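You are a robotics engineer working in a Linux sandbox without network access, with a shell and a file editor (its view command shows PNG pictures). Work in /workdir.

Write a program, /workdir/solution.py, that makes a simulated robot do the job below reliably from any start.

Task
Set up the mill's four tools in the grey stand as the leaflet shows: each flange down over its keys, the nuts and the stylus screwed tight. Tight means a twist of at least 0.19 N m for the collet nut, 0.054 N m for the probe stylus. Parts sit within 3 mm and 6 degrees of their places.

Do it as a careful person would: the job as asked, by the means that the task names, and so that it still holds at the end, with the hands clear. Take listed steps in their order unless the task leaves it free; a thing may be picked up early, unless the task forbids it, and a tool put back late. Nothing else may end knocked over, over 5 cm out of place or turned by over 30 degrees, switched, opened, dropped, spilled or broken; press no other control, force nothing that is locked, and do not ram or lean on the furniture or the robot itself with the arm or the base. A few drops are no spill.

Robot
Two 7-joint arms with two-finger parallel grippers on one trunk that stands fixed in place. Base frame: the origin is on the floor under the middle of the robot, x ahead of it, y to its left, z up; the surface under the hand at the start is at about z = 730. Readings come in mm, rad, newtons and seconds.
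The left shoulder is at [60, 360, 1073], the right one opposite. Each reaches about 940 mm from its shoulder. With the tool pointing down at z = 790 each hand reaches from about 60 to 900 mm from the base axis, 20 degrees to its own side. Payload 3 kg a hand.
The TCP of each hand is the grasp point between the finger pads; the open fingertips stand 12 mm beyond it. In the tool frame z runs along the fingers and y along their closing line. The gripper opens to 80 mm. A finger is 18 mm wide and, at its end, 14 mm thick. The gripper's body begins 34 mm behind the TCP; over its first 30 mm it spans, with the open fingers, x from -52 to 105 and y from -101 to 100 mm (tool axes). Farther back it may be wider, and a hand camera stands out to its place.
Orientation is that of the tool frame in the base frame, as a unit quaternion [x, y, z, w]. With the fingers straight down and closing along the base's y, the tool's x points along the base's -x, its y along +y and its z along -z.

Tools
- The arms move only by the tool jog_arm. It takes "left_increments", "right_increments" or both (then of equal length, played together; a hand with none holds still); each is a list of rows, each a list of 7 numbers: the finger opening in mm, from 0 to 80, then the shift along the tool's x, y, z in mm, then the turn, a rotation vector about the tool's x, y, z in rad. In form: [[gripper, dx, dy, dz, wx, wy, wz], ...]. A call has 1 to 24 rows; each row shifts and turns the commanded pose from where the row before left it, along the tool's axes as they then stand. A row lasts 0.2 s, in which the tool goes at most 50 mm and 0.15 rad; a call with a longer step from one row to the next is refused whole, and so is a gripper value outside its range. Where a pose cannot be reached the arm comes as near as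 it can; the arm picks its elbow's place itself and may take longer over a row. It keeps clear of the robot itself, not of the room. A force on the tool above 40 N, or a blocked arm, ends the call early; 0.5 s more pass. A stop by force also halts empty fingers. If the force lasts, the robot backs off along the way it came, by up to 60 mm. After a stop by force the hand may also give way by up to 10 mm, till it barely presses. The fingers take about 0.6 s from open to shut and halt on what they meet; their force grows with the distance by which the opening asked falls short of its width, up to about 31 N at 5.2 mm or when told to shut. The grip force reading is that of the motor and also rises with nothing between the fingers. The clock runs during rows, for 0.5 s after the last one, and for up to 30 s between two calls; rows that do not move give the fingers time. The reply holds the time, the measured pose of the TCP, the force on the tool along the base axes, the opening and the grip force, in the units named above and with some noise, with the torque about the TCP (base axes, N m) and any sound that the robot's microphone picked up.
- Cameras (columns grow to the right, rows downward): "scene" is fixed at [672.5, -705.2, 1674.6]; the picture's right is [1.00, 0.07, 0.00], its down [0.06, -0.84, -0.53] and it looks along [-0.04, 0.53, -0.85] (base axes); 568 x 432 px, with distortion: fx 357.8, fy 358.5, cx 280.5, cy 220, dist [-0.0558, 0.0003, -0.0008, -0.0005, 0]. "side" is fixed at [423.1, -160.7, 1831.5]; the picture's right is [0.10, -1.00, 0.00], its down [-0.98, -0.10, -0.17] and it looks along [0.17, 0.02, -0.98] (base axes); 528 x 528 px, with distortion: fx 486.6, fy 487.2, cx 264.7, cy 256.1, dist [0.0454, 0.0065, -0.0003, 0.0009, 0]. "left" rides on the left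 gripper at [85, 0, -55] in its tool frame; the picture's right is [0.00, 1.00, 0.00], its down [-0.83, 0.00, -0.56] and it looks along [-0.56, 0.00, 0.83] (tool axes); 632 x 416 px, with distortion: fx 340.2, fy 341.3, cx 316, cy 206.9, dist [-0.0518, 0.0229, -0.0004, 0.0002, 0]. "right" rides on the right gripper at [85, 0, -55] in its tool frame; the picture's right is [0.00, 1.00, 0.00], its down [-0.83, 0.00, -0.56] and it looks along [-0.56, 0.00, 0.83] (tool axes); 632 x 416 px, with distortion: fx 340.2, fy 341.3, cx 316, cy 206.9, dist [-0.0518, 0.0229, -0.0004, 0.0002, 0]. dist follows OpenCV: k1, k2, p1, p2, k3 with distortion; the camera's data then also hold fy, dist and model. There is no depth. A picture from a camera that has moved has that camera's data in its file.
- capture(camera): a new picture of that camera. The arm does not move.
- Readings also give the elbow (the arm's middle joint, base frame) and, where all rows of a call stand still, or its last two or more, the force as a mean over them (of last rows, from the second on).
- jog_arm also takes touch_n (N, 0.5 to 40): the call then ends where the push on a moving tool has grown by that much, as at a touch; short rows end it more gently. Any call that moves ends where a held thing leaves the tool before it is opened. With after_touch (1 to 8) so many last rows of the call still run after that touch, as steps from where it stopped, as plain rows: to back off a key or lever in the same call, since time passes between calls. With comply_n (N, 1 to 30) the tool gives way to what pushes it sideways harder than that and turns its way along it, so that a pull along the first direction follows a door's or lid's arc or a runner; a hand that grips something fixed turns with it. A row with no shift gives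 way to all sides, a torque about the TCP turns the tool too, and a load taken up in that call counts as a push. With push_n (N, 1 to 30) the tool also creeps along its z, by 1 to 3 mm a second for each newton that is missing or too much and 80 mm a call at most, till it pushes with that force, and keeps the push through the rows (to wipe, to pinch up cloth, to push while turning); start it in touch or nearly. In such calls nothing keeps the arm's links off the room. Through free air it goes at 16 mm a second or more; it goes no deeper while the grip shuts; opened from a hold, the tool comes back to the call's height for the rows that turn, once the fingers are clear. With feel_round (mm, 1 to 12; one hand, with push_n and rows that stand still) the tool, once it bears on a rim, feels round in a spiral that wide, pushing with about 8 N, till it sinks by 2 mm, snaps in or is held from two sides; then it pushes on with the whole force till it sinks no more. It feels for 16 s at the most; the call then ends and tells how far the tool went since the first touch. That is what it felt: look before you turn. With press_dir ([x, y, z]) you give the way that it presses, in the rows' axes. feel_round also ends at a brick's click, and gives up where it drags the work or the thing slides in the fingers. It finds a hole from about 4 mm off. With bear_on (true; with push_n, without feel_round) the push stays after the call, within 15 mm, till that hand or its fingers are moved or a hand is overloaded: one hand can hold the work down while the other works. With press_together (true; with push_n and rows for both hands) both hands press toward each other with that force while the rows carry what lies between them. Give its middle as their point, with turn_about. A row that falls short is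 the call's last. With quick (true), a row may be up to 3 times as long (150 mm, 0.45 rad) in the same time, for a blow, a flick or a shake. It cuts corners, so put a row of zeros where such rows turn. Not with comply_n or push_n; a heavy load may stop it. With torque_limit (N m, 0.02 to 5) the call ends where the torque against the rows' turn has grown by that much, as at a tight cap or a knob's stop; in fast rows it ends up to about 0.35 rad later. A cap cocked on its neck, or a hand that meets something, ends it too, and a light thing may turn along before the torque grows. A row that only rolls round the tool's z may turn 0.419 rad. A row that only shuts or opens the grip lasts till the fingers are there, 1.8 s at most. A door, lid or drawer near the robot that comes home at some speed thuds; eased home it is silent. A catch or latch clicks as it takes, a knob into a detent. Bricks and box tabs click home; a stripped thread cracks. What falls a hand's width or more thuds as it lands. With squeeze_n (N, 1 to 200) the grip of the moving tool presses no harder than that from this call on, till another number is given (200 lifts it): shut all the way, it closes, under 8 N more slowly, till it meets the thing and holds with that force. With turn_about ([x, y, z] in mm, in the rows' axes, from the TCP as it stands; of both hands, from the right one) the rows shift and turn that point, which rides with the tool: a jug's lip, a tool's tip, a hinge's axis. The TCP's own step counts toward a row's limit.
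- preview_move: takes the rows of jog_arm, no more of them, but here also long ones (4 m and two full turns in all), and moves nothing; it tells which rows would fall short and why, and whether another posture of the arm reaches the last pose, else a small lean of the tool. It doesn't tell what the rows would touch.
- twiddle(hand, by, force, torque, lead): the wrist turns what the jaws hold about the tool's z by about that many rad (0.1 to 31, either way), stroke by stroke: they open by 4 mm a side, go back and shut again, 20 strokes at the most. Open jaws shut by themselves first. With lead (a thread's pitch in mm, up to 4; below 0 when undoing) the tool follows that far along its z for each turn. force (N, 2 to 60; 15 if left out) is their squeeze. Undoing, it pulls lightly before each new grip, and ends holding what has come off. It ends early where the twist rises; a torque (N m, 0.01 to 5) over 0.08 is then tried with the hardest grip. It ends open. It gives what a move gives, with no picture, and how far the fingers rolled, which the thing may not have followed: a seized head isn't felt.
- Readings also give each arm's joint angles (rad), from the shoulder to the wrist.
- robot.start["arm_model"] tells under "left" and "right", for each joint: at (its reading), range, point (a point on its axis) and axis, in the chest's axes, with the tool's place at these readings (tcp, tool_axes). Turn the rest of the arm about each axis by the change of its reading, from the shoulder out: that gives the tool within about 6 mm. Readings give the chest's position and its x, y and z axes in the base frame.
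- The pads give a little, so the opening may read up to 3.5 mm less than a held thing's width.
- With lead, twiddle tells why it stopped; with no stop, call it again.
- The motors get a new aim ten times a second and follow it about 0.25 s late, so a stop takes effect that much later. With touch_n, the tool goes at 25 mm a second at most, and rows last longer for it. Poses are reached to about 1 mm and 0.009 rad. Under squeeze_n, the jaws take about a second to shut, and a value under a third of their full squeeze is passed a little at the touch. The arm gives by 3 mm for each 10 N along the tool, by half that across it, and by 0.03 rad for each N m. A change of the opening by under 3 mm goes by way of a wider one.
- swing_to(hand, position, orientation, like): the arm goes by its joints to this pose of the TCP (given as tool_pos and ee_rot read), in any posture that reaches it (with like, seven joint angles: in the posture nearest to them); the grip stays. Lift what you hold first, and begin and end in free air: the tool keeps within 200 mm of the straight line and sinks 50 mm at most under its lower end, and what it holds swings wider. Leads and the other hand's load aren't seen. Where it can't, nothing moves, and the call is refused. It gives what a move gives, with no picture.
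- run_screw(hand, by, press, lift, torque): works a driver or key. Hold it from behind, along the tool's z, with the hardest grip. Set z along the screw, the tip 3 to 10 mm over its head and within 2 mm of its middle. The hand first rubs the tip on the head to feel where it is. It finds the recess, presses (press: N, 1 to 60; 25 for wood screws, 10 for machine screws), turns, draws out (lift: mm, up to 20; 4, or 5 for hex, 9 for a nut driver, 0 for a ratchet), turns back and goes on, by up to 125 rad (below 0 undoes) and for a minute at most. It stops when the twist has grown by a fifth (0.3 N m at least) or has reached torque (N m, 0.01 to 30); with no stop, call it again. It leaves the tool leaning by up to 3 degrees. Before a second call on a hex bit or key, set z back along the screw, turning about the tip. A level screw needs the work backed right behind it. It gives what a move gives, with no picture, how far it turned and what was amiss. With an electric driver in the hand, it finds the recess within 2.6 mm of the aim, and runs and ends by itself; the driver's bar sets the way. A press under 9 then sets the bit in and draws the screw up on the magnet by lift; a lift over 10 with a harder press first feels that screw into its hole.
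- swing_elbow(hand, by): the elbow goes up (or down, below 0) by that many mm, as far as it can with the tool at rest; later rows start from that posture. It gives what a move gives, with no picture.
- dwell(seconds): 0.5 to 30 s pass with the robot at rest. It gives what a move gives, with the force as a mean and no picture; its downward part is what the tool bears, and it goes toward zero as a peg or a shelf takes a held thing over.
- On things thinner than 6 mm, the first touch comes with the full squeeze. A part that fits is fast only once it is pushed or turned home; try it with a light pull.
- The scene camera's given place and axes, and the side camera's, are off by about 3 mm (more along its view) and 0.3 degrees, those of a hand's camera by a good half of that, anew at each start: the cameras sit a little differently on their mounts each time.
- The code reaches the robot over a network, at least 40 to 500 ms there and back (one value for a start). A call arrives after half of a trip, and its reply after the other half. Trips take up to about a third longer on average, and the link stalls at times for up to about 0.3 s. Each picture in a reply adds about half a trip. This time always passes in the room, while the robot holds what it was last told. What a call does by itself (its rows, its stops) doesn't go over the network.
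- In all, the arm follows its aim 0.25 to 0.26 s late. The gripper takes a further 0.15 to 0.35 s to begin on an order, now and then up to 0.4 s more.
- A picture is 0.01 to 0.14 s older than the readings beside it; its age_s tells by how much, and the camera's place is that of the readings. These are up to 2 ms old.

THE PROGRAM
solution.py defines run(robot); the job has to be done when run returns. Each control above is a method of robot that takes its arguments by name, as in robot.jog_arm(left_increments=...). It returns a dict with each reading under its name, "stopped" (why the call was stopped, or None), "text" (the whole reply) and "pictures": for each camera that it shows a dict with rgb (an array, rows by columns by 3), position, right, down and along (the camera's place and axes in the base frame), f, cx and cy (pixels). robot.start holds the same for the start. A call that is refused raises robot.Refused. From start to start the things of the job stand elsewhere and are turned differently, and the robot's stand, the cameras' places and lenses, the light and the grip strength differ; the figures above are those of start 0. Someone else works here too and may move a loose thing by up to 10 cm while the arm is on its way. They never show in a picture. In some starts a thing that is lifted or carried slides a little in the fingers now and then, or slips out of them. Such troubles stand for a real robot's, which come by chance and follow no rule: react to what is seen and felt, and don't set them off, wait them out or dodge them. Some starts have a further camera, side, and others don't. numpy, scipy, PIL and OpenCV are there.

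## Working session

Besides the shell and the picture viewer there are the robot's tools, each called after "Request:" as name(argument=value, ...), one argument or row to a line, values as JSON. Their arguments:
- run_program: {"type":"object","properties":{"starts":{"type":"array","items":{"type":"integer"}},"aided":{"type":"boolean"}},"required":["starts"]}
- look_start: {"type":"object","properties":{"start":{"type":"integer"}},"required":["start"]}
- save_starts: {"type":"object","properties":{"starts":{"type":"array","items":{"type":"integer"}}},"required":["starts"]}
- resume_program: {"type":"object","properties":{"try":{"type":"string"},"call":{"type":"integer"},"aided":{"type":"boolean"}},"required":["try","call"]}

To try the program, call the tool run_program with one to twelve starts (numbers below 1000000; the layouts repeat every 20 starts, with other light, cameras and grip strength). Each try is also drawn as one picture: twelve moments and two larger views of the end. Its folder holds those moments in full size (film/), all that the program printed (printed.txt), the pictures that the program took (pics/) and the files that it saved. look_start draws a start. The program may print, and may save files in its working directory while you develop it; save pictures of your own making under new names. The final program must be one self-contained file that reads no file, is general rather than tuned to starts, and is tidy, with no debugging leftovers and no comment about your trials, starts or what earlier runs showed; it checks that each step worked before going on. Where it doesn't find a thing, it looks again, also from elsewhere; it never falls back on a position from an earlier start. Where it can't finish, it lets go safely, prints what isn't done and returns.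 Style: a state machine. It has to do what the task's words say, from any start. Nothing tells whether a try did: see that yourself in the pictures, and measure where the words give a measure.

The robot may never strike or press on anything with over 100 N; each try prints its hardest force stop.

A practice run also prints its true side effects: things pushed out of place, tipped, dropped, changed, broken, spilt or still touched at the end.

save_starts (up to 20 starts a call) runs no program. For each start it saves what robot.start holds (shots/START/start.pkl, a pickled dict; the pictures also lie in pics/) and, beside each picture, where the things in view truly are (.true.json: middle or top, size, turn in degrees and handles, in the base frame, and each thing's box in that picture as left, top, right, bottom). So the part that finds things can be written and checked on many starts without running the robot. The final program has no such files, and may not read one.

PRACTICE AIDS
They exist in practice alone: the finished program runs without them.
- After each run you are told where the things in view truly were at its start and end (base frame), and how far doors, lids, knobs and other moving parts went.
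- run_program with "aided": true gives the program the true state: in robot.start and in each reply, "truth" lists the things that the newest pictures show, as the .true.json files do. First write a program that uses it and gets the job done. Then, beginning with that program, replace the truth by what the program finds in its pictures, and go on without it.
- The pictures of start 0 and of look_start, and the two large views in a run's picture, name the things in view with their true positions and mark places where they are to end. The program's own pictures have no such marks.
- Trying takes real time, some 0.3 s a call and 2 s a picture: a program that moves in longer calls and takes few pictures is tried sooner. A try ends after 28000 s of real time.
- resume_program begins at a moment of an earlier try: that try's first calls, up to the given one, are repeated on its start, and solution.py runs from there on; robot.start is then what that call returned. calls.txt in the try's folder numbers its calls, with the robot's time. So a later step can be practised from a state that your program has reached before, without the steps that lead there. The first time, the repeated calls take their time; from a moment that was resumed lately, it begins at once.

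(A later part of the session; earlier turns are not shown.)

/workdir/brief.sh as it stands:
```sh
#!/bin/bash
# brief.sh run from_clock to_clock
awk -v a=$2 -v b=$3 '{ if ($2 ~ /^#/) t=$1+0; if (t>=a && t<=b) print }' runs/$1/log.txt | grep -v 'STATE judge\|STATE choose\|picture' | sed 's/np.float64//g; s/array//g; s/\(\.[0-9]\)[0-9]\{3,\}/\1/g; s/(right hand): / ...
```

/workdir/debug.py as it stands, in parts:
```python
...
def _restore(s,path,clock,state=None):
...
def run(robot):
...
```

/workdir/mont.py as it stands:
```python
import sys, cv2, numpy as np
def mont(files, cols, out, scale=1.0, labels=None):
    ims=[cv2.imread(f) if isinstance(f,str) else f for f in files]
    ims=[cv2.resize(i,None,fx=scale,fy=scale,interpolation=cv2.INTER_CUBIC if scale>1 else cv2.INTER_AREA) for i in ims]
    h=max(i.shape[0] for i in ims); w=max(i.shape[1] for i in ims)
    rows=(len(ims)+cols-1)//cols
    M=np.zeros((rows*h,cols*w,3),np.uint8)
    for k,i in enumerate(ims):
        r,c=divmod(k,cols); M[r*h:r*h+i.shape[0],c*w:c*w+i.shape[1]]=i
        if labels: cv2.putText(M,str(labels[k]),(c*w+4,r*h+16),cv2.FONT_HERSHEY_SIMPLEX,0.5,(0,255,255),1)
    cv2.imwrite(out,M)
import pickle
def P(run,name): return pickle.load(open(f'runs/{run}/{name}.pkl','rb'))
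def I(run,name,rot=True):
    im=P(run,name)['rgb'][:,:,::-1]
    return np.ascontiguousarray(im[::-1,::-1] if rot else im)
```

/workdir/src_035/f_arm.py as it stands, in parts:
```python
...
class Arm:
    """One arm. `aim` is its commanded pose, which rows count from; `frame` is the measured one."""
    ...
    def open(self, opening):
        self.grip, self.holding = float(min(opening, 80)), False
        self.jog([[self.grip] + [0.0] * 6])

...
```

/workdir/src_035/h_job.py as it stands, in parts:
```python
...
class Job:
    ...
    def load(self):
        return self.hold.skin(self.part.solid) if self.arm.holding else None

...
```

```bash
cd /workdir && cat src/e_world.py; grep -n "class Stand" -A75 src/b_models.py
```

```text
# ---------------------------------------------------------------- the job's parts

class Kind(NamedTuple):
    """What there is to know about a sort of part. Heights on the part count from its foot."""
    name: str
    solid: Solid
    sink: float          # how deep it stands in the rack or tray
    grip: float          # height of the TCP for a grip from above
    width: float         # width at that grip
    body: tuple          # span of heights that a leaning hand may grip
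    mouth: float         # heights of its foot above the stand's top: where it enters its place,
    caught: float        # under which it stays there when let go,
    touch: float         # where it comes to rest,
    seat: float          # and where it ends
    hidden: float        # how much of it is then out of sight
    twist: float = 0.0   # N m that it has to be tightened with


def collet_kind(paint, bore):
    return Kind(f"{paint} collet", collet_shape(paint, bore), 8, 35, 25, (21, 31), 58, 52, 36, 36, 22.5)


def cutter_kind(name, paint, width, length, point):
    solid = cutter_shape(paint, width / 2, length, point)
    return Kind(name, solid, 20, length - 10, width, (30, length - point), 71, 65, 36, 36, 35)


CHUCK_KIND = Kind("chuck", CHUCK, 89, 141, 31.5, (126, 146), 0, -6, -89, -89, 89)
PROBE_KIND = Kind("probe", PROBE, 89, 141, 43.5, (126, 151), 0, -6, -89, -89, 89)
HOLDERS = (CHUCK_KIND, PROBE_KIND)
COLLETS = (collet_kind("red", 8), collet_kind("green", 6), collet_kind("blue", 4))
CUTTERS = (cutter_kind("end mill", "gold", 16, 74, 0.5), cutter_kind("chamfer mill", "black", 12, 70, 5.5),
           cutter_kind("drill", "steel", 8, 80, 2.6))
NUT_KIND = Kind("nut", NUT, 0, 25, 42, (1, 21), 57.4, 60, 54, 48, 0, twist=0.19)
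STYLUS_KIND = Kind("stylus", STYLUS, 7, 22, 14, (7, 21.5), 77, 75, 72, 70, 7, twist=0.054)

# The leaflet's steps, as (kind of part, pocket).
LEAFLET = ([(CHUCK_KIND, pocket) for pocket in range(3)] + [(PROBE_KIND, 3)]
           + [(kind, pocket) for row in (COLLETS, CUTTERS, [NUT_KIND] * 3) for pocket, kind in enumerate(row)]
           + [(STYLUS_KIND, 3)])


class Part:
    """One part and where it was last seen. `foot` is None while its place is not known."""

    def __init__(self, kind):
        self.kind, self.solid = kind, kind.solid
        self.foot, self.axis, self.floor = None, UP, -1
        self.slot = None
        self.pocket, self.placed, self.tight = None, False, False

    def seen_as(self, sighting):
        self.foot, self.axis, self.floor, self.slot = sighting.foot, sighting.axis, sighting.floor, None

    def at(self, height):
        return self.foot + height * self.axis

    @property
    def frame(self):
        return Frame(self.foot, frame_along(self.axis, heading(0)))

    @property
    def middle(self):
        """The middle of what can be seen of it."""
        return self.at((self.solid.length + max(self.floor, 0)) / 2)

    def skin(self, spacing):
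        return to_base(self.frame, self.solid.skin(spacing))

    def outline(self, eye):
        return to_base(self.frame, self.solid.outline(to_local(self.frame, eye), self.floor, 1.0).points)


# ---------------------------------------------------------------- room to move

@functools.lru_cache(maxsize=None)
def hand_skin(opening):
    """Points on the outside of the hand and wrist, in the tool's frame."""
    def slab(xs, ys, z, filled=False):
        points = grid(steps(*xs, 2.5), steps(*ys, 2.5), [z])
        return points if filled else points[np.isin(points[:, 0], xs) | np.isin(points[:, 1], ys)]

    slabs = []
    for z in steps(12, -34, 2.5):
        thickness = 14 + 13 * ramp(z, 2, -22)
        slabs += [slab((-9, 9), (side * opening / 2, side * (opening / 2 + thickness)), z, z == 12) for side in (-1, 1)]
    for z in steps(-34, -100, 2.5):
        half = 18.5 + 13 * ramp(z, -34, -85)
        slabs.append(slab((-half, half), (-102, 102), z, z == -34))
    for xs, front, back in (((-52, -25), -43, -80), ((70, 107), -45, -95), ((25, 70), -58, -95)):
        slabs += [slab(xs, (-18, 18), z, z == front) for z in steps(front, back, 2.5)]
    slabs += [circle_edges(z * UP, 48 + 17 * ramp(z, -130, -170), 5).points for z in steps(-100, -320, 5)]
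    return np.concatenate(slabs)


@functools.lru_cache(maxsize=None)
def hand_underside(opening, pitch, roll):
    """The hand's lowest point over each small square, at yaw 0."""
    points = hand_skin(opening) @ Pose(0, 0, pitch, roll).axes
    points = points[points[:, 2].argsort()]
    return points[np.unique(np.rint(points[:, :2] / 2.5) @ [1000, 1], return_index=True)[1]]


class Relief:
    """The height of whatever stands on each square millimetre of the bench."""
    CORNER = np.array(AREA)[:, 0]

    def __init__(self, heights):
        self.heights = heights

    @classmethod
    def cells(cls, points):
        cells = np.clip(np.rint(points[..., :2] - cls.CORNER), 0, np.ptp(AREA, axis=1) - 1).astype(int)
        return cells[..., 0], cells[..., 1]

    def at(self, points):
        return self.heights[self.cells(points)]

    def widened(self, margin):
        reach = np.arange(-int(margin), int(margin) + 1)
        return Relief(cv2.dilate(self.heights, (np.hypot(*np.meshgrid(reach, reach)) <= margin).astype(np.uint8)))

    def add(self, part):
        points = part.skin(0.7)
        np.maximum.at(self.heights, self.cells(points), points[:, 2])
        return self

    def lowest(self, pose, opening, load=None):
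        """How low the TCP may go over the pose's spot. `load` is the tool-frame skin of what is held."""
        points = hand_underside(round(opening), round(pose.pitch), round(pose.roll))
        if load is not None:
            points = np.concatenate([points, load @ pose._replace(yaw=0).axes])
        points = points @ np.array([heading(pose.yaw), heading(pose.yaw + 90), UP])
        return float((self.at(pose.place + points) - points[:, 2]).max())

    def room(self, pose, opening, load=None):
        return pose.place[2] - self.lowest(pose, opening, load)

    def above(self, pose, opening, margin, load=None):
        """The pose, raised if need be to keep that margin over everything, even what is between the fingers."""
        return pose.raised(max(0.0, margin - min(self.room(pose, gap, load) for gap in (0, opening))))

    def obstruction(self, point, radius, eye):
        """How many mm of the way from a thing of that radius to the eye are blocked."""
        way = point + unit(eye - point) * np.arange(2 * radius + 5, np.linalg.norm(eye - point), 4)[:, None]
        return 4 * int((self.at(way) > way[:, 2] + 1).sum())


class Undercut(Relief):
    """A relief in which the hand may also reach under the stand's plate, where it meets the relief `below`."""

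    def __init__(self, above, below, stand):
        super().__init__(above.heights)
        self.below, self.stand = below, stand

    def widened(self, margin):
        return Undercut(super().widened(margin), self.below.widened(margin), self.stand)

    def lowest(self, pose, opening, load=None):
        points = to_base(pose, hand_skin(round(opening)))
        rise = (np.where(self.stand.admits(points), self.below.at(points), self.at(points)) - points[:, 2]).max()
        return pose.place[2] + rise if rise < 0 else self.lowest(pose.raised(rise + 1), opening)


class World:
    """The bench with its fixtures and parts."""
    FRONT = 242.0      # from the middle of the stand to the bench's front edge

    def __init__(self):
        self.bench = 730.0
        self.stand, self.rack, self.tray = Stand(), Rack(), Fixture("white", 94, 92, 24)
        self.parts = [Part(kind) for kind, _ in LEAFLET]
        self.holes = []      # rims of the holes that the parts stood in

    @property
    def fixtures(self):
        return [fixture for fixture in (self.tray, self.rack, self.stand) if fixture.frame is not None]

    def rest_on(self, bench):
        self.bench = bench
        for fixture in self.fixtures:
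            fixture.frame.place[2] = bench + fixture.height

    def home(self, kind):
        return self.rack if kind in HOLDERS else self.tray

    def surface(self, points):
        """The points dropped onto the fixture or the bench under them."""
        heights = np.full(points.shape[:-1], self.bench)
        for fixture in self.fixtures:
            heights = np.where(fixture.covers(points), fixture.frame.place[2], heights)
        return np.concatenate([points[..., :2], heights[..., None]], -1)

    def built_up(self, points):
        """From 0 to 1: how far the points lie on the leaflet's side or at the ends of the bench."""
        along, behind = np.moveaxis(to_local(self.stand.frame, points)[..., :2], -1, 0)
        return np.maximum(ramp(behind, 120, 310) * (abs(along) < 330), abs(along) > 650)

    def relief(self, without=None):
        """The bench as the hand meets it."""
        xs, ys = (np.arange(*span) for span in AREA)
        built_up = self.built_up(grid(xs, ys, [0.0])).reshape(len(xs), len(ys))
        relief = Relief((self.bench + 270 * built_up).astype(np.float32))
        for fixture in self.fixtures:
            feet = [(fixture.corners((14, 14 * (fixture is self.rack))), self.bench + 7)] * (fixture is not self.tray)
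            for corners, height in feet + [(fixture.corners(), fixture.frame.place[2])]:
                cv2.fillConvexPoly(relief.heights, np.stack(Relief.cells(corners)[::-1], 1).astype(np.int32), height)
        for part in self.parts:
            if part is not without and part.foot is not None:
                relief.add(part)
        return relief

    def relief_round(self, part):
        """The bench as the hand meets it when it reaches for this part."""
        relief = self.relief()
        if not self.stand.admits(part.skin(3)).any():
            return relief
        return Undercut(relief, Relief(np.full_like(relief.heights, self.bench)).add(part), self.stand)

    def taken(self, sighting, part):
        """Whether the sighting lies where another part is known to be."""
        middle = sighting.foot + sighting.axis * (part.solid.length + max(sighting.floor, 0)) / 2
        for other in self.parts:
            if other is not part and other.foot is not None and (other.pocket is None or other.pocket != part.pocket):
                along = np.clip((middle - other.foot) @ other.axis, 0, other.solid.length)
                if np.linalg.norm(middle - other.at(along)) < other.solid.radius * 0.8 + 2:
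                    return True
        return False

    def lane(self, point, length):
        """The nearest point of the free strip in front of the stand. The longer the part, the farther this keeps
        from the bench's edge; it also keeps off the tray's rim."""
        frame = self.stand.frame
        spot = to_base(frame, np.array([to_local(frame, point)[0], length / 3 - 172, -self.stand.height]))
        inward = spot + 45 * frame.axes[1]
        return inward if self.tray.covers(inward) else spot

    def centre(self, pocket):
        """The point of the stand's top that lies on the axis of what has been built in this pocket."""
        nominal = self.stand.pocket(pocket)
        feet = [part.foot for part in self.parts if part.placed and part.pocket == pocket]
        return np.r_[np.mean([nominal] + feet + feet[-1:], 0)[:2], nominal[2]]

    def excess(self, part, sighting):
        """How far over its seat the part is seen to stand; infinite unless it is upright and centred there."""
        offset = sighting.foot - self.centre(part.pocket)
        return offset[2] - part.kind.seat if np.linalg.norm(offset[:2]) < 2.5 and tilt(sighting.axis) < 4 else np.inf

    def seated(self, part, sighting):
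        return -4 < self.excess(part, sighting) < 2.5

    def heed_unknown(self, view, part):
        """Makes the view ignore the edges of the other parts, and heed less those of the holes."""
        for rim in self.holes:
            view.discount(rim, 0.55)
        for other in self.parts:
            if other is not part and other.foot is not None:
                view.ignore(other.outline(view.eye))

    def heed_news(self, view, earlier, part):
        """Makes the view heed only such edges as are not in the earlier picture, and less those on other parts."""
        view.heeded = new_edges(view, earlier, self.bench + 30)
        self.heed_unknown(view, part)
        for other in self.parts:
            if other is not part and other.foot is not None:
                skin = other.skin(2)
                view.discount(skin[(skin - other.foot) @ other.axis > other.floor], 0.75)

    def resting_spots(self, points):
        """Where a thing over these points may rest: on a fixture, on the bench, or on the bench under the stand."""
        under = points[self.stand.covers(points)] * [1, 1, 0] + self.bench * UP
        return np.concatenate([self.surface(points), under])

    def leads(self, part, views):
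        """Sightings of the part, best first, wherever the views heed something within the arm's reach."""
        def shows(view, places):
            middles = places + part.solid.radius * UP
            return view.read(view.clear, view.project(middles)) * ~self.stand.hides(middles, view.eye)

        spots = self.resting_spots(grid(*(np.arange(*span, 3.0) for span in AREA), [0.0]))
        on_bench = to_local(self.stand.frame, spots)[:, 1] > -self.FRONT
        spots = spots[on_bench & in_reach(spots) & (self.built_up(spots) < 0.5)]
        marked, shown = np.zeros((2, len(spots)))
        for view in views:
            blobs = cv2.morphologyEx(view.heeded, cv2.MORPH_CLOSE, np.ones((9, 9), np.uint8))
            blobs = cv2.morphologyEx(blobs, cv2.MORPH_OPEN, np.ones((3, 3), np.uint8))
            marked += shows(view, spots) * view.read(blobs, view.project(spots + part.solid.radius * UP))
            shown += shows(view, spots)
        spots = spots[(marked > 0) & (marked >= 0.3 * shown)]
        tiles, found = np.rint(spots / 48) @ [1, 100, 10000], []
        for tile in np.unique(tiles):
            here = spots[tiles == tile]
            middle = here.mean(0)
            near = sorted((view for view in views if shows(view, here).mean() > 0.5),
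                          key=lambda view: np.linalg.norm(view.eye - middle))
            far_edge = middle + 35 * UP + 20 * self.stand.frame.axes[1]
            whole = [view for view in near if not self.stand.hides(far_edge, view.eye)]
            if len(here) > 2 and near:
                found += hunt(part.solid, here, (whole or near)[:3], 2, 1500 + 15 * len(here))
        return sorted(found, key=lambda sighting: -sighting.score)

    def close_look(self, part, views, enough):
        """The best sighting of the part about where it is thought to be, in any attitude; None if there is none.

        `enough` is the score that will do anywhere but over its pocket.
        """
        kind, solid = part.kind, part.solid
        mounted = np.linalg.norm((part.foot - self.centre(part.pocket))[:2]) < 12
        shifts = grid(steps(-10, 10, 2), steps(-10, 10, 2), np.arange(-8, 13, 2) if mounted else [0])
        found = sightings(solid, part.at(solid.length / 2) + shifts, part.axis, part.floor, views, LOOSE, 3)
        best = self.likeliest(part, found, views, mounted)
        if best.score < SURE or tilt(part.axis) > 5:
            for view in views:
                self.heed_unknown(view, part)
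            spots = part.at(max(part.floor, 0)) + grid(steps(-8, 8, 1), steps(-8, 8, 1), [0])
            if not mounted:
                spots = self.resting_spots(part.middle + grid(steps(-20, 20, 1), steps(-20, 20, 1), [0]))
                spots = spots[np.abs(spots[:, 2] - part.middle[2]) < solid.length / 2 + 30]
            other = self.likeliest(part, hunt(solid, spots, views, 4, 8000), views, mounted)
            best = other if other.score * (0.85 if part.floor > 0 else 1.0) > best.score else best
        if best.score < (LIKELY if mounted else enough):
            return None
        if kind in CUTTERS and best.floor < 0 and not fluted_end_up(solid, best, views):
            return best._replace(foot=best.foot + best.axis * solid.length, axis=-best.axis)
        return best

    def likeliest(self, part, found, views, mounted):
        """The best of these sightings. Each is also tried at rest, which is likelier; most so in its seat or hole."""
        def weighed(option):
            in_hole = not mounted and part.floor > 0 and np.linalg.norm(option.foot - part.foot) < 2.5
            return option._replace(score=option.score * (1.25 if in_hole or self.seated(part, option) else 1.0))

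        solid, options = part.solid, [Sighting(0.0, part.foot, part.axis, part.floor)]
        if mounted:
            seat = self.centre(part.pocket) + part.kind.seat * UP
            options.append(polish(solid, seat, UP, part.kind.hidden - 1, views, UPRIGHT))
        for sighting in found:
            middle, floor = sighting.foot + sighting.axis * solid.length / 2, sighting.floor
            trust = 0.6 + 0.3 * ramp(abs(sighting.axis[2]), 0.5, 0.8) if mounted else 0.8
            options.append(sighting._replace(score=sighting.score * trust))
            if mounted:
                options.append(polish(solid, middle - UP * solid.length / 2, UP, floor, views, UPRIGHT))
                continue
            level = heading(bearing(sighting.axis))
            shifts = grid([0], steps(-5, 5, 1), steps(-8, 8, 1)) @ frame_along(level, UP)
            for rise in solid.rests[np.abs(np.degrees(np.arccos(solid.rests)) - tilt(sighting.axis)) < 35]:
                axis = math.sqrt(1 - rise ** 2) * level + rise * UP
                height = rest_height(solid, axis[None])[0] - part.kind.sink * (floor > 0)
                centre = min(self.resting_spots(middle[None]) + height * UP, key=lambda spot: abs(spot[2] - middle[2]))
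                slack = LYING if abs(rise) < 1 else STANDING
                options += sightings(solid, centre + shifts, axis, floor, views, slack, 1)
        return max(map(weighed, options), key=lambda option: option.score * (not self.taken(option, part)))
198:class Stand(Fixture):
199-    POCKETS = np.array([-123.0, -41.0, 41.0, 123.0])[:, None] * [1, 0, 0]
200-    KEYS = np.concatenate([POCKETS + [-28.5, 0, 7], POCKETS + [28.5, 0, 7]])
201-    LABELS = ("red", "green", "blue")
202-
203-    def __init__(self):
204-        super().__init__("slate", 172, 48, 94, ("gold", self.KEYS))
205-
206-    def pocket(self, number):
207-        return to_base(self.frame, self.POCKETS[number])
208-
209-    def shelters(self, points):
210-        """Which points lie between the legs, under the plate or just in front of it."""
211-        along, behind, rise = to_local(self.frame, points).T
212-        return (abs(along) < 155) & (behind > -75) & (behind < self.half[1]) & (rise < -28)
213-
214-    def admits(self, points):
215-        """Which points are sheltered and can be reached from the front, past the holders' shanks."""
216-        along, behind, rise = to_local(self.frame, points).T
217-        return self.shelters(points) & (behind < 0) & (np.hypot(wrap(along - 41, 82), behind) > 26 + 0.15 * rise)
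218-
219-    def hides(self, points, eye):
220-        """Which points are out of the eye's sight behind the plate."""
221-        share = (self.frame.place[2] - 10 - points[..., 2:]) / (eye[2] - points[..., 2:])
222-        return (share[..., 0] > 0) & self.covers(points + share * (eye - points))
223-
224-    def way_out(self, hand, points):
225-        """The shift that draws these tool-frame points out from under the plate, on the hand's side."""
226-        _, side, height = to_local(self.frame, hand.place)
227-        along, across, rise = to_local(self.frame, to_base(hand, points)).T
228-        depths = (self.half[1] - np.sign(side) * across)[(abs(along) < self.half[0]) & (rise < 0)]
229-        if height > 0 or depths.max(initial=0.0) < 0.5:
230-            return np.zeros(3)
231-        return np.sign(side) * (depths.max() + 15) * self.frame.axes[1]
232-
233-    def outline(self, view, frame):
234-        eye, pieces = to_local(frame, view.eye), [super().outline(view, frame)]
235-        for pocket in self.POCKETS[1:3]:
236-            rim = circle_edges(pocket - UP, 22.7, 4)
237-            outward = unit(rim.points - pocket)
238-            crisp = (outward @ unit(eye - pocket) > 0.15) & (abs(outward[:, 1]) > 0.55)
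239-            pieces.append(rim._replace(weights=crisp.astype(float)))
240-        for key in self.KEYS:
241-            for k, half in enumerate((4.5, 6.0)):
242-                for sign in (-1, 1):
243-                    middle, along = key + sign * half * np.eye(3)[k], 3.5 * np.eye(3)[1 - k]
244-                    pieces.append(line_edges(middle - along, middle + along, 3.5, float(sign * (eye - key)[k] < 0)))
245-        return join_edges(pieces)
246-
247-    def face(self, views):
248-        """Turns the frame so that the pockets count as their coloured labels do, with y pointing to the back."""
249-        def labels_shown(frame):
250-            return max(np.mean([view.paint(paint, to_base(frame, pocket + patch))
251-                                for paint, pocket in zip(self.LABELS, self.POCKETS)]) for view in views)
252-
253-        patch = grid(steps(-10, 10, 4), [-49.0], steps(-18, -6, 4))
254-        self.frame = max(self.frame, Frame(self.frame.place, self.frame.axes * [[-1], [-1], [1]]), key=labels_shown)
```

```bash
cd /workdir && cat src/f_arm.py && cat > /tmp/resume.py <<'EOT'

def _MAIN(J):
    _restore(J,'/workdir/runs/036_start110',118.8,'locate');J.steps=[];J.arm=Arm(J.robot,'right')
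    J.attempts=16
    J.park=J.search;J.run()
EOT
python build.py debug.py /tmp/resume.py
```

```text
# ---------------------------------------------------------------- the arm

class Trouble(Exception):
    """A step did not go as planned."""


def between(start, end, stride, turn=8.0):
    """Poses from just after `start` to `end`, at most `stride` mm and `turn` degrees apart."""
    shift, turns = end.place - start.place, np.subtract(end[1:], start[1:])
    angle = math.hypot(*turns) + 0.4 * np.abs(turns[:2]).min() * bool(start.roll or end.roll)
    count = max(1, math.ceil(max(np.linalg.norm(shift) / stride, angle / turn)))
    shares = np.arange(1, count + 1) / count
    return [Pose(start.place + share * shift, *(start[1:] + share * turns)) for share in shares]


def rows_through(frame, poses, grip):
    rows = []
    for pose in poses:
        turn = Rotation.from_matrix(frame.axes @ pose.axes.T).as_rotvec()
        rows.append([round(float(value), 6) for value in (grip, *to_local(frame, pose.place), *turn)])
        frame = pose
    return rows


def yaw_range(place):
    """The yaws that the right wrist can take over this place."""
    middle = bearing(place - SHOULDER) + 42
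    return middle - 146, middle + 146


def turnable(yaws, place):
    low, high = yaw_range(place)
    return yaws[(low <= yaws) & (yaws <= high)]


class Arm:
    """One arm. `aim` is its commanded pose, which rows count from; `frame` is the measured one."""
    ROOMY = [0.1, -0.3, 0.1, 2.45, 0.03, 1.0, 0.2]      # joint angles
    STOPS = {"left the tool": "lost", "as much as was asked": "touch", "passed its limit": "knock",
             "torque grew": "twist"}

    def __init__(self, robot, side):
        self.robot, self.side, self.reply = robot, side, robot.start
        self.grip, self.holding = 80.0, False
        self.aim, self.yaw = self.frame, 0.0

    def reading(self, name):
        return np.array(self.reply[f"{self.side}_{name}"], float)

    @property
    def frame(self):
        return Frame(self.reading("tool_pos"), Rotation.from_quat(self.reading("ee_rot")).as_matrix().T)

    @property
    def opening(self):
        return float(self.reading("opening"))

    @property
    def cramped(self):
        return "out of reach" in self.reply["text"]

    @property
    def pose(self):
        axes = self.aim.axes
        pitch, roll = np.degrees([math.atan2(-axes[0, 2], -axes[2, 2]), math.asin(axes[1, 2])]).round(6)
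        return Pose(self.aim.place, self.yaw + wrap(bearing(axes[1]) - 90 - self.yaw), pitch, roll)

    def jog(self, rows, **options):
        """Plays rows. Returns None, or why they ended early: lost, touch, knock, twist or blocked."""
        self.reply = self.robot.jog_arm(**{f"{self.side}_increments": rows}, **options)
        if self.reply["stopped"] is None and not self.cramped:
            return None
        return next((name for words, name in self.STOPS.items() if words in self.reply["text"]), "blocked")

    def play(self, poses, about=None, **options):
        """Goes through the poses, a row each. `about` is a tool-frame point that the rows only turn around."""
        for first in range(0, len(poses), 24):
            batch, start = poses[first:first + 24], self.aim
            rows = rows_through(start, batch, self.grip)
            if about is not None:
                rows = [[row[0], 0.0, 0.0, 0.0, *row[4:]] for row in rows]
                options["turn_about"] = [float(value) for value in about]
            stop = self.jog(rows, **options)
            self.aim, self.yaw = batch[-1], batch[-1].yaw
            if "push_n" in options:
                self.aim = self.aim._replace(place=self.frame.place)
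            if stop:
                now = self.frame
                self.aim, self.yaw = now, max(batch, key=lambda pose: (pose.axes * now.axes).sum()).yaw
                if stop == "touch":
                    way = np.array([pose.place for pose in [start] + batch])
                    k = np.linalg.norm((way[:-1] + way[1:]) / 2 - now.place, axis=1).argmin()
                    line = unit(way[k + 1] - way[k])
                    self.aim = batch[k].shifted(line * ((now.place - batch[k].place) @ line))
            self.check_hold(stop)
            if stop:
                return stop
        return None

    def check_hold(self, stop):
        if self.holding and (stop == "lost" or self.opening < 2.5):
            self.holding = False
            raise Trouble("it slipped out of the fingers")

    def move(self, poses, **options):
        """As play, for a way that should be free."""
        stop = self.play(poses, **options)
        if stop:
            raise Trouble(f"the arm was stopped ({stop})")

    def feel(self, poses, force, stride=5.0):
        """Goes slowly by way of the poses. True if it touches something."""
        way = [self.pose]
        for pose in poses:
            way += between(way[-1], pose, stride)
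        stop = self.play(way[1:], touch_n=force)
        if stop not in (None, "touch", "knock"):
            raise Trouble(f"the arm was stopped ({stop})")
        return stop is not None

    def settle(self, pose):
        """Takes out the offset of the measured pose and goes to the given one; right only after a gentle, free move."""
        offset = self.frame.place - self.aim.place
        turn = Rotation.from_matrix(self.frame.axes.T @ self.aim.axes).as_rotvec()
        self.aim = Frame(self.aim.place + offset * (0.5 + 0.5 * ramp(np.abs(offset), 0.7, 1.5)),
                         self.aim.axes @ turned(turn * (0.3 + 0.7 * ramp(np.abs(turn), 0.005, 0.01))).T)
        self.move(between(self.pose, pose, 25))

    def approach(self, pose, force):
        """As feel, but ends exactly at the pose if the way is free."""
        if self.feel([pose], force):
            return True
        self.settle(pose)
        return False

    def swing_home(self):
        """Goes by the joints to a pose high over the bench, in a roomy posture, if there is a way."""
        try:
            self.reply = self.robot.swing_to(hand=self.side, position=[500, -300, 1100], orientation=[0, 1, 0, 0],
                                             like=self.ROOMY)
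        except self.robot.Refused:
            return
        self.aim, self.yaw = self.frame, 0.0
        self.check_hold(None)

    def open(self, opening):
        self.grip, self.holding = float(min(opening, 80)), False
        self.jog([[self.grip] + [0.0] * 6])

    def shut(self, width):
        """Closes gently on a thing of that width, and then with the full force."""
        self.grip = 0.0
        if self.jog([[opening] + [0.0] * 6 for opening in (width + 3.0, width - 3.0, 0.0)]):
            self.jog([[0.0] * 7])
        self.holding = self.opening > 2.5

    def twist(self):
        """The torque about the vertical, averaged over a short rest."""
        readings = [self.reading("ft_torque")[2]]
        for _ in range(2):
            self.reply = self.robot.dwell(seconds=0.5)
            readings.append(self.reading("ft_torque")[2])
        return float(np.mean(readings))

    def can_reach(self, *poses):
        way = [self.pose]
        for pose in poses:
            way += between(way[-1], pose, 400, 60)
        try:
            reply = self.robot.preview_move(**{f"{self.side}_increments": rows_through(self.aim, way[1:], self.grip)})
        except self.robot.Refused:
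            return False
        return "fall short" not in reply["text"]

    def look(self, camera):
        return View(self.robot.capture(camera=self.side)["pictures"][self.side], camera, self.frame, self.opening)
2233 lines
```

Request:
resume_program(
  try="035_start110",
  call=64,
  aided=true,
)

```text
start 110: the program ran to its end; ended at 318 s after 77 calls; force stops 0; side effects: none; picture: runs/037_start110/film.png
truly, at the start (base frame, mm): collet chuck middle [559.0, 173.0, 808.0], turned -65.0 degrees; large collet middle [547.0, -512.0, 763.0], turned -90.0 degrees; end mill middle [667.0, -446.0, 771.0], turned -90.0 degrees; collet chuck middle [559.0, 91.0, 808.0], turned -125.0 degrees; medium collet middle [547.0, -570.0, 763.0], turned -90.0 degrees; chamfer mill middle [667.0, -490.0, 769.0], turned -90.0 degrees; collet chuck middle [641.0, 91.0, 808.0], turned -30.0 degrees; small collet middle [547.0, -454.0, 763.0], turned -90.0 degrees; twist drill middle [667.0, -534.0, 774.0], turned -90.0 degrees; touch probe middle [641.0, 173.0, 818.0], turned -75.0 degrees; collet nut middle [601.0, -452.0, 766.0], turned -89.0 degrees; collet nut middle [612.0, -516.0, 766.0], turned -85.0 degrees; collet nut middle [603.0, -586.0, 766.0], turned -89.0 degrees; probe stylus middle [667.0, -578.0, 771.0], turned -90.0 degrees; toe strap middle [581.0, 433.0, 737.0], turned 3.0 degrees; setting block middle [730.0, 418.0, 748.0], turned 0.0 degrees
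truly, at the end (base frame, mm): collet chuck middle [559.0, 173.0, 808.0], turned -65.0 degrees; end mill middle [667.0, -446.0, 771.0], turned -90.0 degrees; collet chuck middle [670.0, -148.0, 808.0], turned -90.0 degrees; medium collet middle [547.0, -570.0, 763.0], turned -90.0 degrees; chamfer mill middle [667.0, -490.0, 769.0], turned -90.0 degrees; collet chuck middle [670.0, -67.0, 808.0], turned -90.0 degrees; twist drill middle [667.0, -534.0, 774.0], turned -90.0 degrees; touch probe middle [641.0, 173.0, 818.0], turned -75.0 degrees; collet nut middle [601.0, -452.0, 766.0], turned -89.0 degrees; collet nut middle [612.0, -516.0, 766.0], turned -85.0 degrees; collet nut middle [603.0, -586.0, 766.0], turned -89.0 degrees; probe stylus middle [667.0, -578.0, 771.0], turned -90.0 degrees; leaflet middle [964.0, -183.0, 863.0], turned -94.0 degrees; toe strap middle [581.0, 505.0, 737.0], turned -2.0 degrees; toe strap middle [581.0, 433.0, 737.0], turned 3.0 degrees; flat blank middle [580.0, 590.0, 744.0], turned 3.0 degrees
Trouble in grasp (chuck): the fingers met something
clock 317.9 calls 77 pictures 15
```

```bash
cd /workdir && cp solution_035.py solution.py && ./brief.sh 037_start110 0 3000 330 'XXXX' | head -100
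```

```text
 0.0 #0 STATE search ('chuck', 1) att 16
 151.8 #1 5 [ 595.6 -481. 1096.8] yaw -0 p -20 F [1.1, -0.3, -0.4] Tz -0.03 op 79.7 j7 -0.209 
 154.9 #3 7 [ 598.1 -181. 1100.6] yaw -0 p -20 F [0.8, 0.1, -0.3] Tz 0.02 op 79.7 j7 0.284 
 158.1 #5 7 [ 593.1 89.1 1096.8] yaw -0 p -20 F [0.0, -0.7, 0.3] Tz -0.01 op 79.7 j7 0.707 
 163.0 #7 15 [ 594. -531.6 924.9] yaw 60 p -10 F [0.3, 1.1, -0.4] Tz 0.02 op 79.7 j7 -1.187 
 166.7 #9 10 [ 580.9 -505.1 924. ] yaw -15 p -10 F [-0.4, 0.6, 0.2] Tz -0.03 op 79.7 j7 -0.047 
 cpu search 10.5
 LEADS None [(0.49, ([560.3, -94.2, 756.5]), 75), (0.35, ([559.9, -89.1, 770.3]), 89), (0.31, ([ 670. , -148.6, 808. ]), 0), (0.19, ([559.1, -75. , 786.5]), 123), (0.17, ([ 555.8, -122.4, 786.9]), 74)]
 cpu search 10.5
 166.7 #10 STATE follow_lead ('chuck', 1) att 19
 166.7 #10 STATE locate ('chuck', 1) att 19
 180.2 #11 10 [557.3 -95.8 829.2] yaw -18 p -0 F [-0.2, 0.2, 0.1] Tz 0.02 op 79.7 j7 0.806 
 184.1 #13 11 [ 553.9 -101.3 842.9] yaw 55 p -0 F [-0.1, -0.7, 0.1] Tz -0.01 op 79.7 j7 -0.347 
 SEEN judge 0.39 centre [560.6 -93.3 756.3] foot z 738.4 tilt 75.9 bearing -81 slot None TRUE [560.0, -94.0, 757.0] yaw -118.0 tilt 76 z [704.0, 809.0]
 184.1 #14 STATE grasp ('chuck', 1) att 20
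 GRIP Pose(place=([ 567.6, -153.7, 776. ]), yaw=(110.6), pitch=(-5.0), roll=(-25.0)) op 80 merit 6.0 hold Hold(foot=([-11.8, -0. , 139.8]), axis=([ 0.1, 0. , -1. ]), slot=None) Landing(yaw=(2.7), last_yaw=(2.7), short=(0.0)) 
 191.4 #16 9 [ 567.9 -153.7 833.9] yaw -249 p -5 r -25 F [0.0, -0.9, 0.0] Tz 0.01 op 79.7 j7 -0.367 
 193.0 #17 3 {'touch_n': 6} [ 566.9 -153.1 819.3] yaw -250 p -5 r -25 F [0.7, 0.2, 0.0] Tz 0.02 op 79.7 j7 -0.246 
 194.2 #18 1 [ 567.2 -153.6 818.3] yaw -250 p -5 r -25 F [0.0, -0.1, 0.7] Tz -0.03 op 79.7 j7 -0.239 
 195.9 #19 12 {'touch_n': 6} [ 567.6 -151.7 810.7] yaw -250 p -5 r -25 F [-0.1, 1.4, 0.4] Tz 0.01 op 79.8 j7 -0.171 ['stopped in row 4 TOUCH
 TROUBLE Trouble('the fingers met something')
 195.9 #19 STATE recover ('chuck', 1) att 20
 197.0 #20 1 [ 567.4 -152.2 810.7] yaw -250 p -5 r -25 F [-0.3, -0.2, 1.1] Tz 0.0 op 79.7 j7 -0.175 
 198.2 #21 1 [ 568.5 -153.4 826.4] yaw -250 p -5 r -25 F [-1.0, 0.7, 0.4] Tz 0.0 op 79.7 j7 -0.321 
 201.0 #22 9 [ 565.4 -154.4 1061.1] yaw -250 p -5 r -25 F [0.0, 0.2, 0.6] Tz 0.03 op 79.7 j7 -1.386 
 202.8 #23 4 [ 566.5 -153.2 1060. ] yaw -250 p 0 F [-0.1, 0.8, 0.0] Tz 0.02 op 79.7 j7 -1.538 
 206.1 #24 0 {'hand': 'right', 'position': [500, -300, 1100], 'orientation': [0, 1, 0, 0], 'like': [0.1, -0.3, 0.1, 2.45, 0.03, 1.0, 0.2]} [ 499.7 -300.1 1099.9] yaw -0 p 0 F [-0.2, 0.5, 1.3] Tz 0.0 op 79.7 j7 0.133 
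 206.1 #24 STATE locate ('chuck', 1) att 21
 209.1 #25 8 [554.6 -93.3 830.1] yaw -3 p -0 F [-0.2, -0.1, 0.5] Tz 0.01 op 79.7 j7 0.637 
 212.8 #27 10 [ 552.8 -109.5 855.5] yaw 71 p 0 F [-0.8, 0.4, 0.1] Tz -0.02 op 79.7 j7 -0.571 
 SEEN judge 0.47 centre [560.5 -93.3 756.3] foot z 738.4 tilt 75.9 bearing -81 slot None TRUE [560.0, -94.0, 757.0] yaw -118.0 tilt 76 z [704.0, 809.0]
 212.8 #28 STATE grasp ('chuck', 1) att 22
 GRIP Pose(place=([ 567.6, -153.8, 776.1]), yaw=(-65.3), pitch=(5.0), roll=(25.0)) op 80 merit 4.3 hold Hold(foot=([ 11.8, 0. , 139.8]), axis=([-0.1, 0. , -1. ]), slot=None) Landing(yaw=(2.7), last_yaw=(2.7), short=(0.0)) 
 222.4 #30 19 [ 565.4 -152.8 834.8] yaw -65 p 5 r 25 F [-0.1, 0.6, 0.5] Tz 0.01 op 79.7 j7 1.031 
 223.9 #31 3 {'touch_n': 6} [ 565.9 -152.9 820.1] yaw -65 p 5 r 25 F [0.0, 0.4, 0.2] Tz -0.02 op 79.7 j7 1.031 
 225.1 #32 1 [ 566.9 -152.8 818.8] yaw -65 p 5 r 25 F [-0.7, 0.3, 0.0] Tz -0.02 op 79.7 j7 1.03 
 228.5 #33 12 {'touch_n': 6} [ 565.8 -152.3 775.7] yaw -65 p 5 r 25 F [-0.1, -0.2, 1.2] Tz 0.0 op 79.7 j7 1.047 
 231.4 #34 3 [ 566.6 -152.2 775.7] yaw -65 p 5 r 25 F [1.1, -0.7, -0.2] Tz -0.17 op 31.4 j7 1.051 
 231.4 #34 STATE lift ('chuck', 1) att 22
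 237.3 #35 24 {'touch_n': 22} [ 567.2 -153.1 892.3] yaw -65 p 5 r 25 F [0.5, 0.4, -9.4] Tz 0.02 op 30.5 j7 1.134 
 241.1 #36 14 {'touch_n': 22} [ 568.7 -152.7 962.2] yaw -65 p 5 r 25 F [0.4, -0.2, -9.6] Tz 0.0 op 30.5 j7 1.475 
 241.1 #36 STATE straighten ('chuck', 1) att 22
 243.2 #37 5 [ 569.2 -152.4 962.3] yaw -65 p 5 F [1.1, 0.5, -9.6] Tz 0.01 op 30.5 j7 1.356 
 HELD [ 54.9 0. 132.7] pitch 23.4 foot [ 551.6 -112.6 825.5] centre [ 561. -133.9 894.8] TRUE [561.0, -134.0, 895.0] yaw -112.0 tilt 19 z [811.0, 979.0]
 243.2 #39 STATE carry ('chuck', 1) att 22
 248.2 #40 12 [ 669.1 -148.6 985.5] yaw 22 p 23 F [1.0, 0.1, -9.4] Tz -0.01 op 30.4 j7 -0.356 
 248.2 #40 STATE insert ('chuck', 1) att 22
 249.5 #41 2 {'touch_n': 5} [ 669.3 -149.2 977.3] yaw 22 p 24 F [-0.6, -0.1, -10.0] Tz 0.01 op 30.4 j7 -0.363 
 250.7 #42 1 [ 668.4 -149.5 977.6] yaw 22 p 24 F [-0.1, -0.1, -10.2] Tz 0.03 op 30.4 j7 -0.361 
 252.0 #43 2 {'touch_n': 5} [ 667.9 -149.8 971.4] yaw 22 p 24 F [0.3, 0.0, -9.5] Tz 0.0 op 30.4 j7 -0.372 
 253.2 #44 1 [ 668. -149.3 970.8] yaw 23 p 23 F [-0.2, 0.2, -9.7] Tz 0.03 op 30.4 j7 -0.386 
 254.4 #45 1 [ 667.9 -148.9 970.9] yaw 23 p 23 F [-0.3, -0.1, -9.7] Tz 0.04 op 30.4 j7 -0.386 
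 260.2 #46 24 {'touch_n': 6} [ 668.1 -148.5 890.7] yaw 23 p 23 F [0.2, 0.7, -10.2] Tz -0.03 op 30.4 j7 -0.545 
 262.0 #47 5 {'touch_n': 6} [ 667.6 -149.6 885.4] yaw 23 p 23 F [-0.4, -0.1, -7.9] Tz -0.01 op 30.4 j7 -0.553 ['stopped in row 4 TOUCH
 HELD [ 54.9 0. 132.7] pitch 23.4 foot [ 669.8 -148.6 741.8] centre [ 669.8 -148.6 815. ] TRUE [670.0, -148.0, 816.0] yaw -22.0 tilt 0 z [742.0, 889.0]
 entered True [ 670. -148.6 823.8] height -82.0
 264.7 #49 1 [ 668.8 -149.5 885.1] yaw 23 p 23 F [0.2, -0.2, -0.8] Tz -0.02 op 79.7 j7 -0.553 
 265.9 #50 1 [ 667.9 -149.8 905.2] yaw 23 p 23 F [0.4, -0.3, 0.2] Tz -0.03 op 79.7 j7 -0.51 
 265.9 #50 STATE locate ('chuck', 1) att 22
 267.9 #51 4 [ 668.9 -147.2 925.8] yaw 17 p 0 F [-0.3, 0.0, 0.1] Tz 0.01 op 79.7 j7 -0.18 
 271.6 #53 10 [ 670.1 -146.2 926.5] yaw -56 p 0 F [0.1, -0.6, -0.9] Tz 0.04 op 79.7 j7 0.993 
 SEEN judge 0.73 centre [ 671.1 -147.7 815.5] foot z 742.3 tilt 0.0 bearing 0 slot 157.5 TRUE [671.0, -148.0, 816.0] yaw -22.0 tilt 0 z [742.0, 889.0]
 271.6 #54 STATE grasp ('chuck', 1) att 23
 GRIP Pose(place=([ 671.1, -147.7, 883.3]), yaw=(22.5), pitch=(0.0), roll=(0.0)) op 48.5 merit -0.0 hold Hold(foot=([ 0., 0., 141.]), axis=([ 0., 0., -1.]), slot=(135.0)) Landing(yaw=(-44.9), last_yaw=(-44.9), short=(0.0)) 
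 276.3 #56 10 [ 671.7 -146.4 919.5] yaw 23 p -0 F [-0.7, -0.6, -0.6] Tz 0.01 op 48.3 j7 -0.267 
 277.9 #57 3 {'touch_n': 6} [ 672.5 -146.2 904.5] yaw 22 p -0 F [-0.4, 0.1, 0.4] Tz 0.0 op 48.3 j7 -0.272 
 279.1 #58 1 [ 670.6 -147.8 904.1] yaw 23 p -0 F [-1.3, -0.2, 0.9] Tz 0.02 op 48.3 j7 -0.286 
 281.5 #59 7 {'touch_n': 6} [ 670.1 -147.6 881.5] yaw 23 p -0 F [0.5, 0.4, -0.4] Tz 0.01 op 48.3 j7 -0.297 
 283.8 #60 3 [ 670.2 -147.9 881.6] yaw 23 p -0 F [0.5, -0.2, 0.6] Tz -0.08 op 30.3 j7 -0.297 
 283.8 #60 STATE lift ('chuck', 1) att 23
 288.4 #61 18 {'touch_n': 22} [ 669.6 -147.8 970.1] yaw 23 p -0 F [-0.5, 0.6, -9.1] Tz -0.03 op 30.3 j7 -0.246 
 288.4 #61 STATE carry ('chuck', 1) att 23
 291.6 #62 10 [ 667.5 -148.6 980.6] yaw -45 p -1 F [0.6, 0.0, -9.9] Tz 0.02 op 30.3 j7 0.857 
 291.6 #62 STATE insert ('chuck', 1) att 23
 292.9 #63 2 {'touch_n': 5} [ 667.7 -148.8 973. ] yaw -45 p -1 F [-0.5, 0.2, -9.2] Tz 0.0 op 30.3 j7 0.85 
 294.1 #64 1 [ 669.3 -148.2 973.1] yaw -45 p 0 F [0.8, 0.1, -9.9] Tz 0.03 op 30.3 j7 0.867 
 295.5 #65 2 {'touch_n': 5} [ 670.1 -148.6 967.1] yaw -45 p 0 F [0.3, 0.2, -10.2] Tz 0.01 op 30.3 j7 0.862 
 296.6 #66 1 [ 668.7 -147.8 967.1] yaw -45 p 0 F [-0.2, -0.6, -9.9] Tz -0.02 op 30.3 j7 0.864 
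 297.8 #67 1 [ 669.5 -147.1 966.4] yaw -45 p 0 F [0.0, 0.4, -9.3] Tz 0.0 op 30.3 j7 0.864 
 303.5 #68 24 {'touch_n': 6} [ 669.1 -147.1 885.1] yaw -45 p 0 F [-0.2, 0.1, -8.9] Tz 0.02 op 30.3 j7 0.812 
 305.6 #69 5 {'touch_n': 6} [ 669.2 -147.2 874.7] yaw -45 p -0 F [0.7, -0.6, -8.0] Tz 0.03 op 30.3 j7 0.803 ['stopped in row 5 TOUCH
 entered True [ 670. -148.6 823.8] height -88.4
 307.2 #70 1 [ 669. -146.4 874.9] yaw -45 p -0 F [-0.6, 0.1, 0.4] Tz -0.03 op 48.7 j7 0.803 
 308.6 #71 2 [ 669.7 -144.2 902.9] yaw -45 p -0 F [-0.6, 0.1, -0.5] Tz 0.03 op 48.7 j7 0.829 
 308.6 #71 STATE locate ('chuck', 1) att 23
 310.1 #72 2 [ 667.9 -144.8 924.5] yaw -41 p 0 F [-0.2, 1.0, 0.7] Tz -0.03 op 79.9 j7 0.791 
 313.9 #74 10 [ 668.7 -148.9 925.2] yaw 32 p -0 F [-0.7, -0.7, -0.3] Tz 0.02 op 79.9 j7 -0.4 
 SEEN judge 0.84 centre [ 670.4 -147.8 808.4] foot z 735.2 tilt 0.0 bearing 0 slot 90.0 TRUE [670.0, -148.0, 808.0] yaw -90.0 tilt 0 z [735.0, 882.0]
 313.9 #75 STATE finish ('chuck', 1) att 23
 316.1 #76 1 [ 668.6 -148.8 925.3] yaw 32 p -0 F [0.4, -0.7, 0.4] Tz -0.02 op 79.9 j7 -0.396 
 317.9 #77 4 [ 667.5 -150.9 1027.6] yaw 32 p -0 F [0.1, -1.0, -0.1] Tz -0.04 op 79.9 j7 -0.34 
```

```bash
cd /workdir && python - <<'E'
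import pickle,numpy as np
st,C=pickle.load(open('runs/037_start110/calls.pkl','rb'))
for i in list(range(13,24))+list(range(28,34)):
    n,k,r=C[i]
    if n=='jog_arm': print(i+1,r['right_tool_pos'],r['right_joint angles'],r['right_elbow'],r['right_force'],r['right_ft_torque'])
print(C[18][2]['text'][:1500])
print(C[14][2]['text'][:900])
for j in st['arm_model']['right']['joints'] if isinstance(st['arm_model']['right'],dict) and 'joints' in st['arm_model']['right'] else [st['arm_model']['right']]: print(j)
E
ls runs/037_start110/film
```

```text
16 [567.9, -153.7, 833.9] [0.539, 0.422, -0.302, 2.316, -1.241, -0.068, -0.367] [247.1, -278.8, 1328.7] [0.0, -0.9, 0.0] [0.01, -0.04, 0.01]
17 [566.9, -153.1, 819.3] [0.639, 0.483, -0.41, 2.281, -1.325, -0.122, -0.246] [251.2, -261.1, 1317.6] [0.7, 0.2, 0.0] [0.01, -0.02, 0.02]
18 [567.2, -153.6, 818.3] [0.646, 0.489, -0.419, 2.278, -1.328, -0.127, -0.239] [253.6, -258.6, 1314.7] [0.0, -0.1, 0.7] [0.0, 0.02, -0.03]
19 [567.6, -151.7, 810.7] [0.733, 0.536, -0.508, 2.253, -1.36, -0.173, -0.171] [253.7, -240.5, 1308.2] [-0.1, 1.4, 0.4] [-0.08, 0.01, 0.01]
20 [567.4, -152.2, 810.7] [0.728, 0.534, -0.503, 2.255, -1.36, -0.171, -0.175] [249.8, -240.4, 1307.6] [-0.3, -0.2, 1.1] [0.03, -0.03, 0.0]
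21 [568.5, -153.4, 826.4] [0.571, 0.45, -0.335, 2.299, -1.274, -0.084, -0.321] [247.7, -269.6, 1320.7] [-1.0, 0.7, 0.4] [0.04, 0.02, 0.0]
22 [565.4, -154.4, 1061.1] [0.166, -0.157, 0.227, 2.424, -0.157, 0.445, -1.386] [88.3, -338.6, 1398.6] [0.0, 0.2, 0.6] [0.0, 0.03, 0.03]
23 [566.5, -153.2, 1060.0] [0.192, 0.01, 0.197, 2.086, -0.002, 1.045, -1.538] [140.7, -326.3, 1387.4] [-0.1, 0.8, 0.0] [-0.01, -0.01, 0.02]
30 [565.4, -152.8, 834.8] [0.592, 0.412, -0.061, 2.433, 0.651, -0.164, 1.031] [230.5, -251.0, 1329.5] [-0.1, 0.6, 0.5] [0.04, -0.02, 0.01]
31 [565.9, -152.9, 820.1] [0.524, 0.456, 0.003, 2.421, 0.634, -0.202, 1.031] [242.9, -251.7, 1321.4] [0.0, 0.4, 0.2] [-0.01, 0.01, -0.02]
32 [566.9, -152.8, 818.8] [0.559, 0.461, -0.03, 2.412, 0.644, -0.188, 1.03] [244.8, -251.1, 1320.6] [-0.7, 0.3, 0.0] [-0.01, -0.02, -0.02]
33 [565.8, -152.3, 775.7] [0.433, 0.588, 0.091, 2.374, 0.592, -0.293, 1.047] [278.3, -249.9, 1289.0] [-0.1, -0.2, 1.2] [0.0, 0.02, 0.0]
34 [566.6, -152.2, 775.7] [0.424, 0.592, 0.099, 2.374, 0.588, -0.302, 1.051] [278.2, -252.7, 1287.9] [1.1, -0.7, -0.2] [0.17, -0.05, -0.17]
clock: 195.9
left_tool_pos: [451.1, 477.1, 1100.9]
left_ee_rot: [0.0, 1.0, 0.0, 0.0]
left_force: [0.1, 0.2, 0.6]
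left_ft_torque: [0.02, -0.01, 0.02]
left_opening: 79.8
left_finger_force: 0.1
left_joint angles: [-0.016, -0.464, -0.248, 2.45, -0.12, 1.147, -0.188]
left_elbow: [-9.2, 379.5, 1390.8]
right_tool_pos: [567.6, -151.7, 810.7]
right_ee_rot: [0.796, -0.564, 0.158, -0.152]
right_force: [-0.1, 1.4, 0.4]
right_ft_torque: [-0.08, 0.01, 0.01]
right_opening: 79.8
right_finger_force: 0.1
right_joint angles: [0.733, 0.536, -0.508, 2.253, -1.36, -0.173, -0.171]
right_elbow: [253.7, -240.5, 1308.2]
right joints allow a turn about the tool's z of: [6.283, -5.061]
chest position: [0.1, -0.2, 1073.0]
chest axes: [[1.0, 0.0, 0.0], [0.0, 1.0, 0.0002], [0.0, -0.0002, 1.0]]
stopped in row 4 (right hand): the force on the tool changed by as much as was asked; the commanded pose now lies on the row's line, as far along as the tool got
every row is in reach
{'at': [0.03124, 0.00541, 0.01658, 2.05338, -0.00017, 1.08298, 0.04747], 'range': [[-2.86234, 2.86234], [-1.72788, 1.72788], [-2.86234, 2.86234], [0.10472, 3.03687], [-2.86234, 2.86234], [-0.57596, 3.12414], [-3.64774, 2.07694]], 'point': [[60.0, -360.0, 0.0], [60.0, -360.0, 0.0], [61.7, -359.9, 316.0], [144.1, -356.0, 315.6], [521.5, -337.9, 208.4], [521.5, -337.9, 208.4], [609.4, -333.7, 101.4]], 'axis': [[0.0, 0.0, 1.0], [-0.0313, 0.9995, 0.0], [0.0054, 0.0002, 1.0], [-0.0478, 0.9989, 0.0001], [0.8823, 0.0423, -0.4688], [-0.0479, 0.9989, 0.0], [-0.0001, 0.0, -1.0]], 'slides': [False, False, False, False, False, False, False], 'tcp': [609.4, -333.7, 1.4], 'tool_axes': [[-1.0, -0.0004, 0.0001], [-0.0004, 1.0, 0.0], [-0.0001, 0.0, -1.0]]}
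00_0s.png
01_23s.png
02_48s.png
03_70s.png
04_91s.png
05_114s.png
06_130s.png
07_158s.png
08_191s.png
09_231s.png
10_276s.png
11_318s.png
```

```bash
cd /workdir && python - <<'E'
from mont import mont
import cv2
fs=['runs/037_start110/film/08_191s.png','runs/037_start110/film/09_231s.png','runs/035_start110/film/04_204s.png','runs/035_start110/film/05_305s.png']
print(cv2.imread(fs[0]).shape)
mont(fs,2,'v/s110b.png',1.0,fs)
E
```

```text
(400, 640, 3)
```

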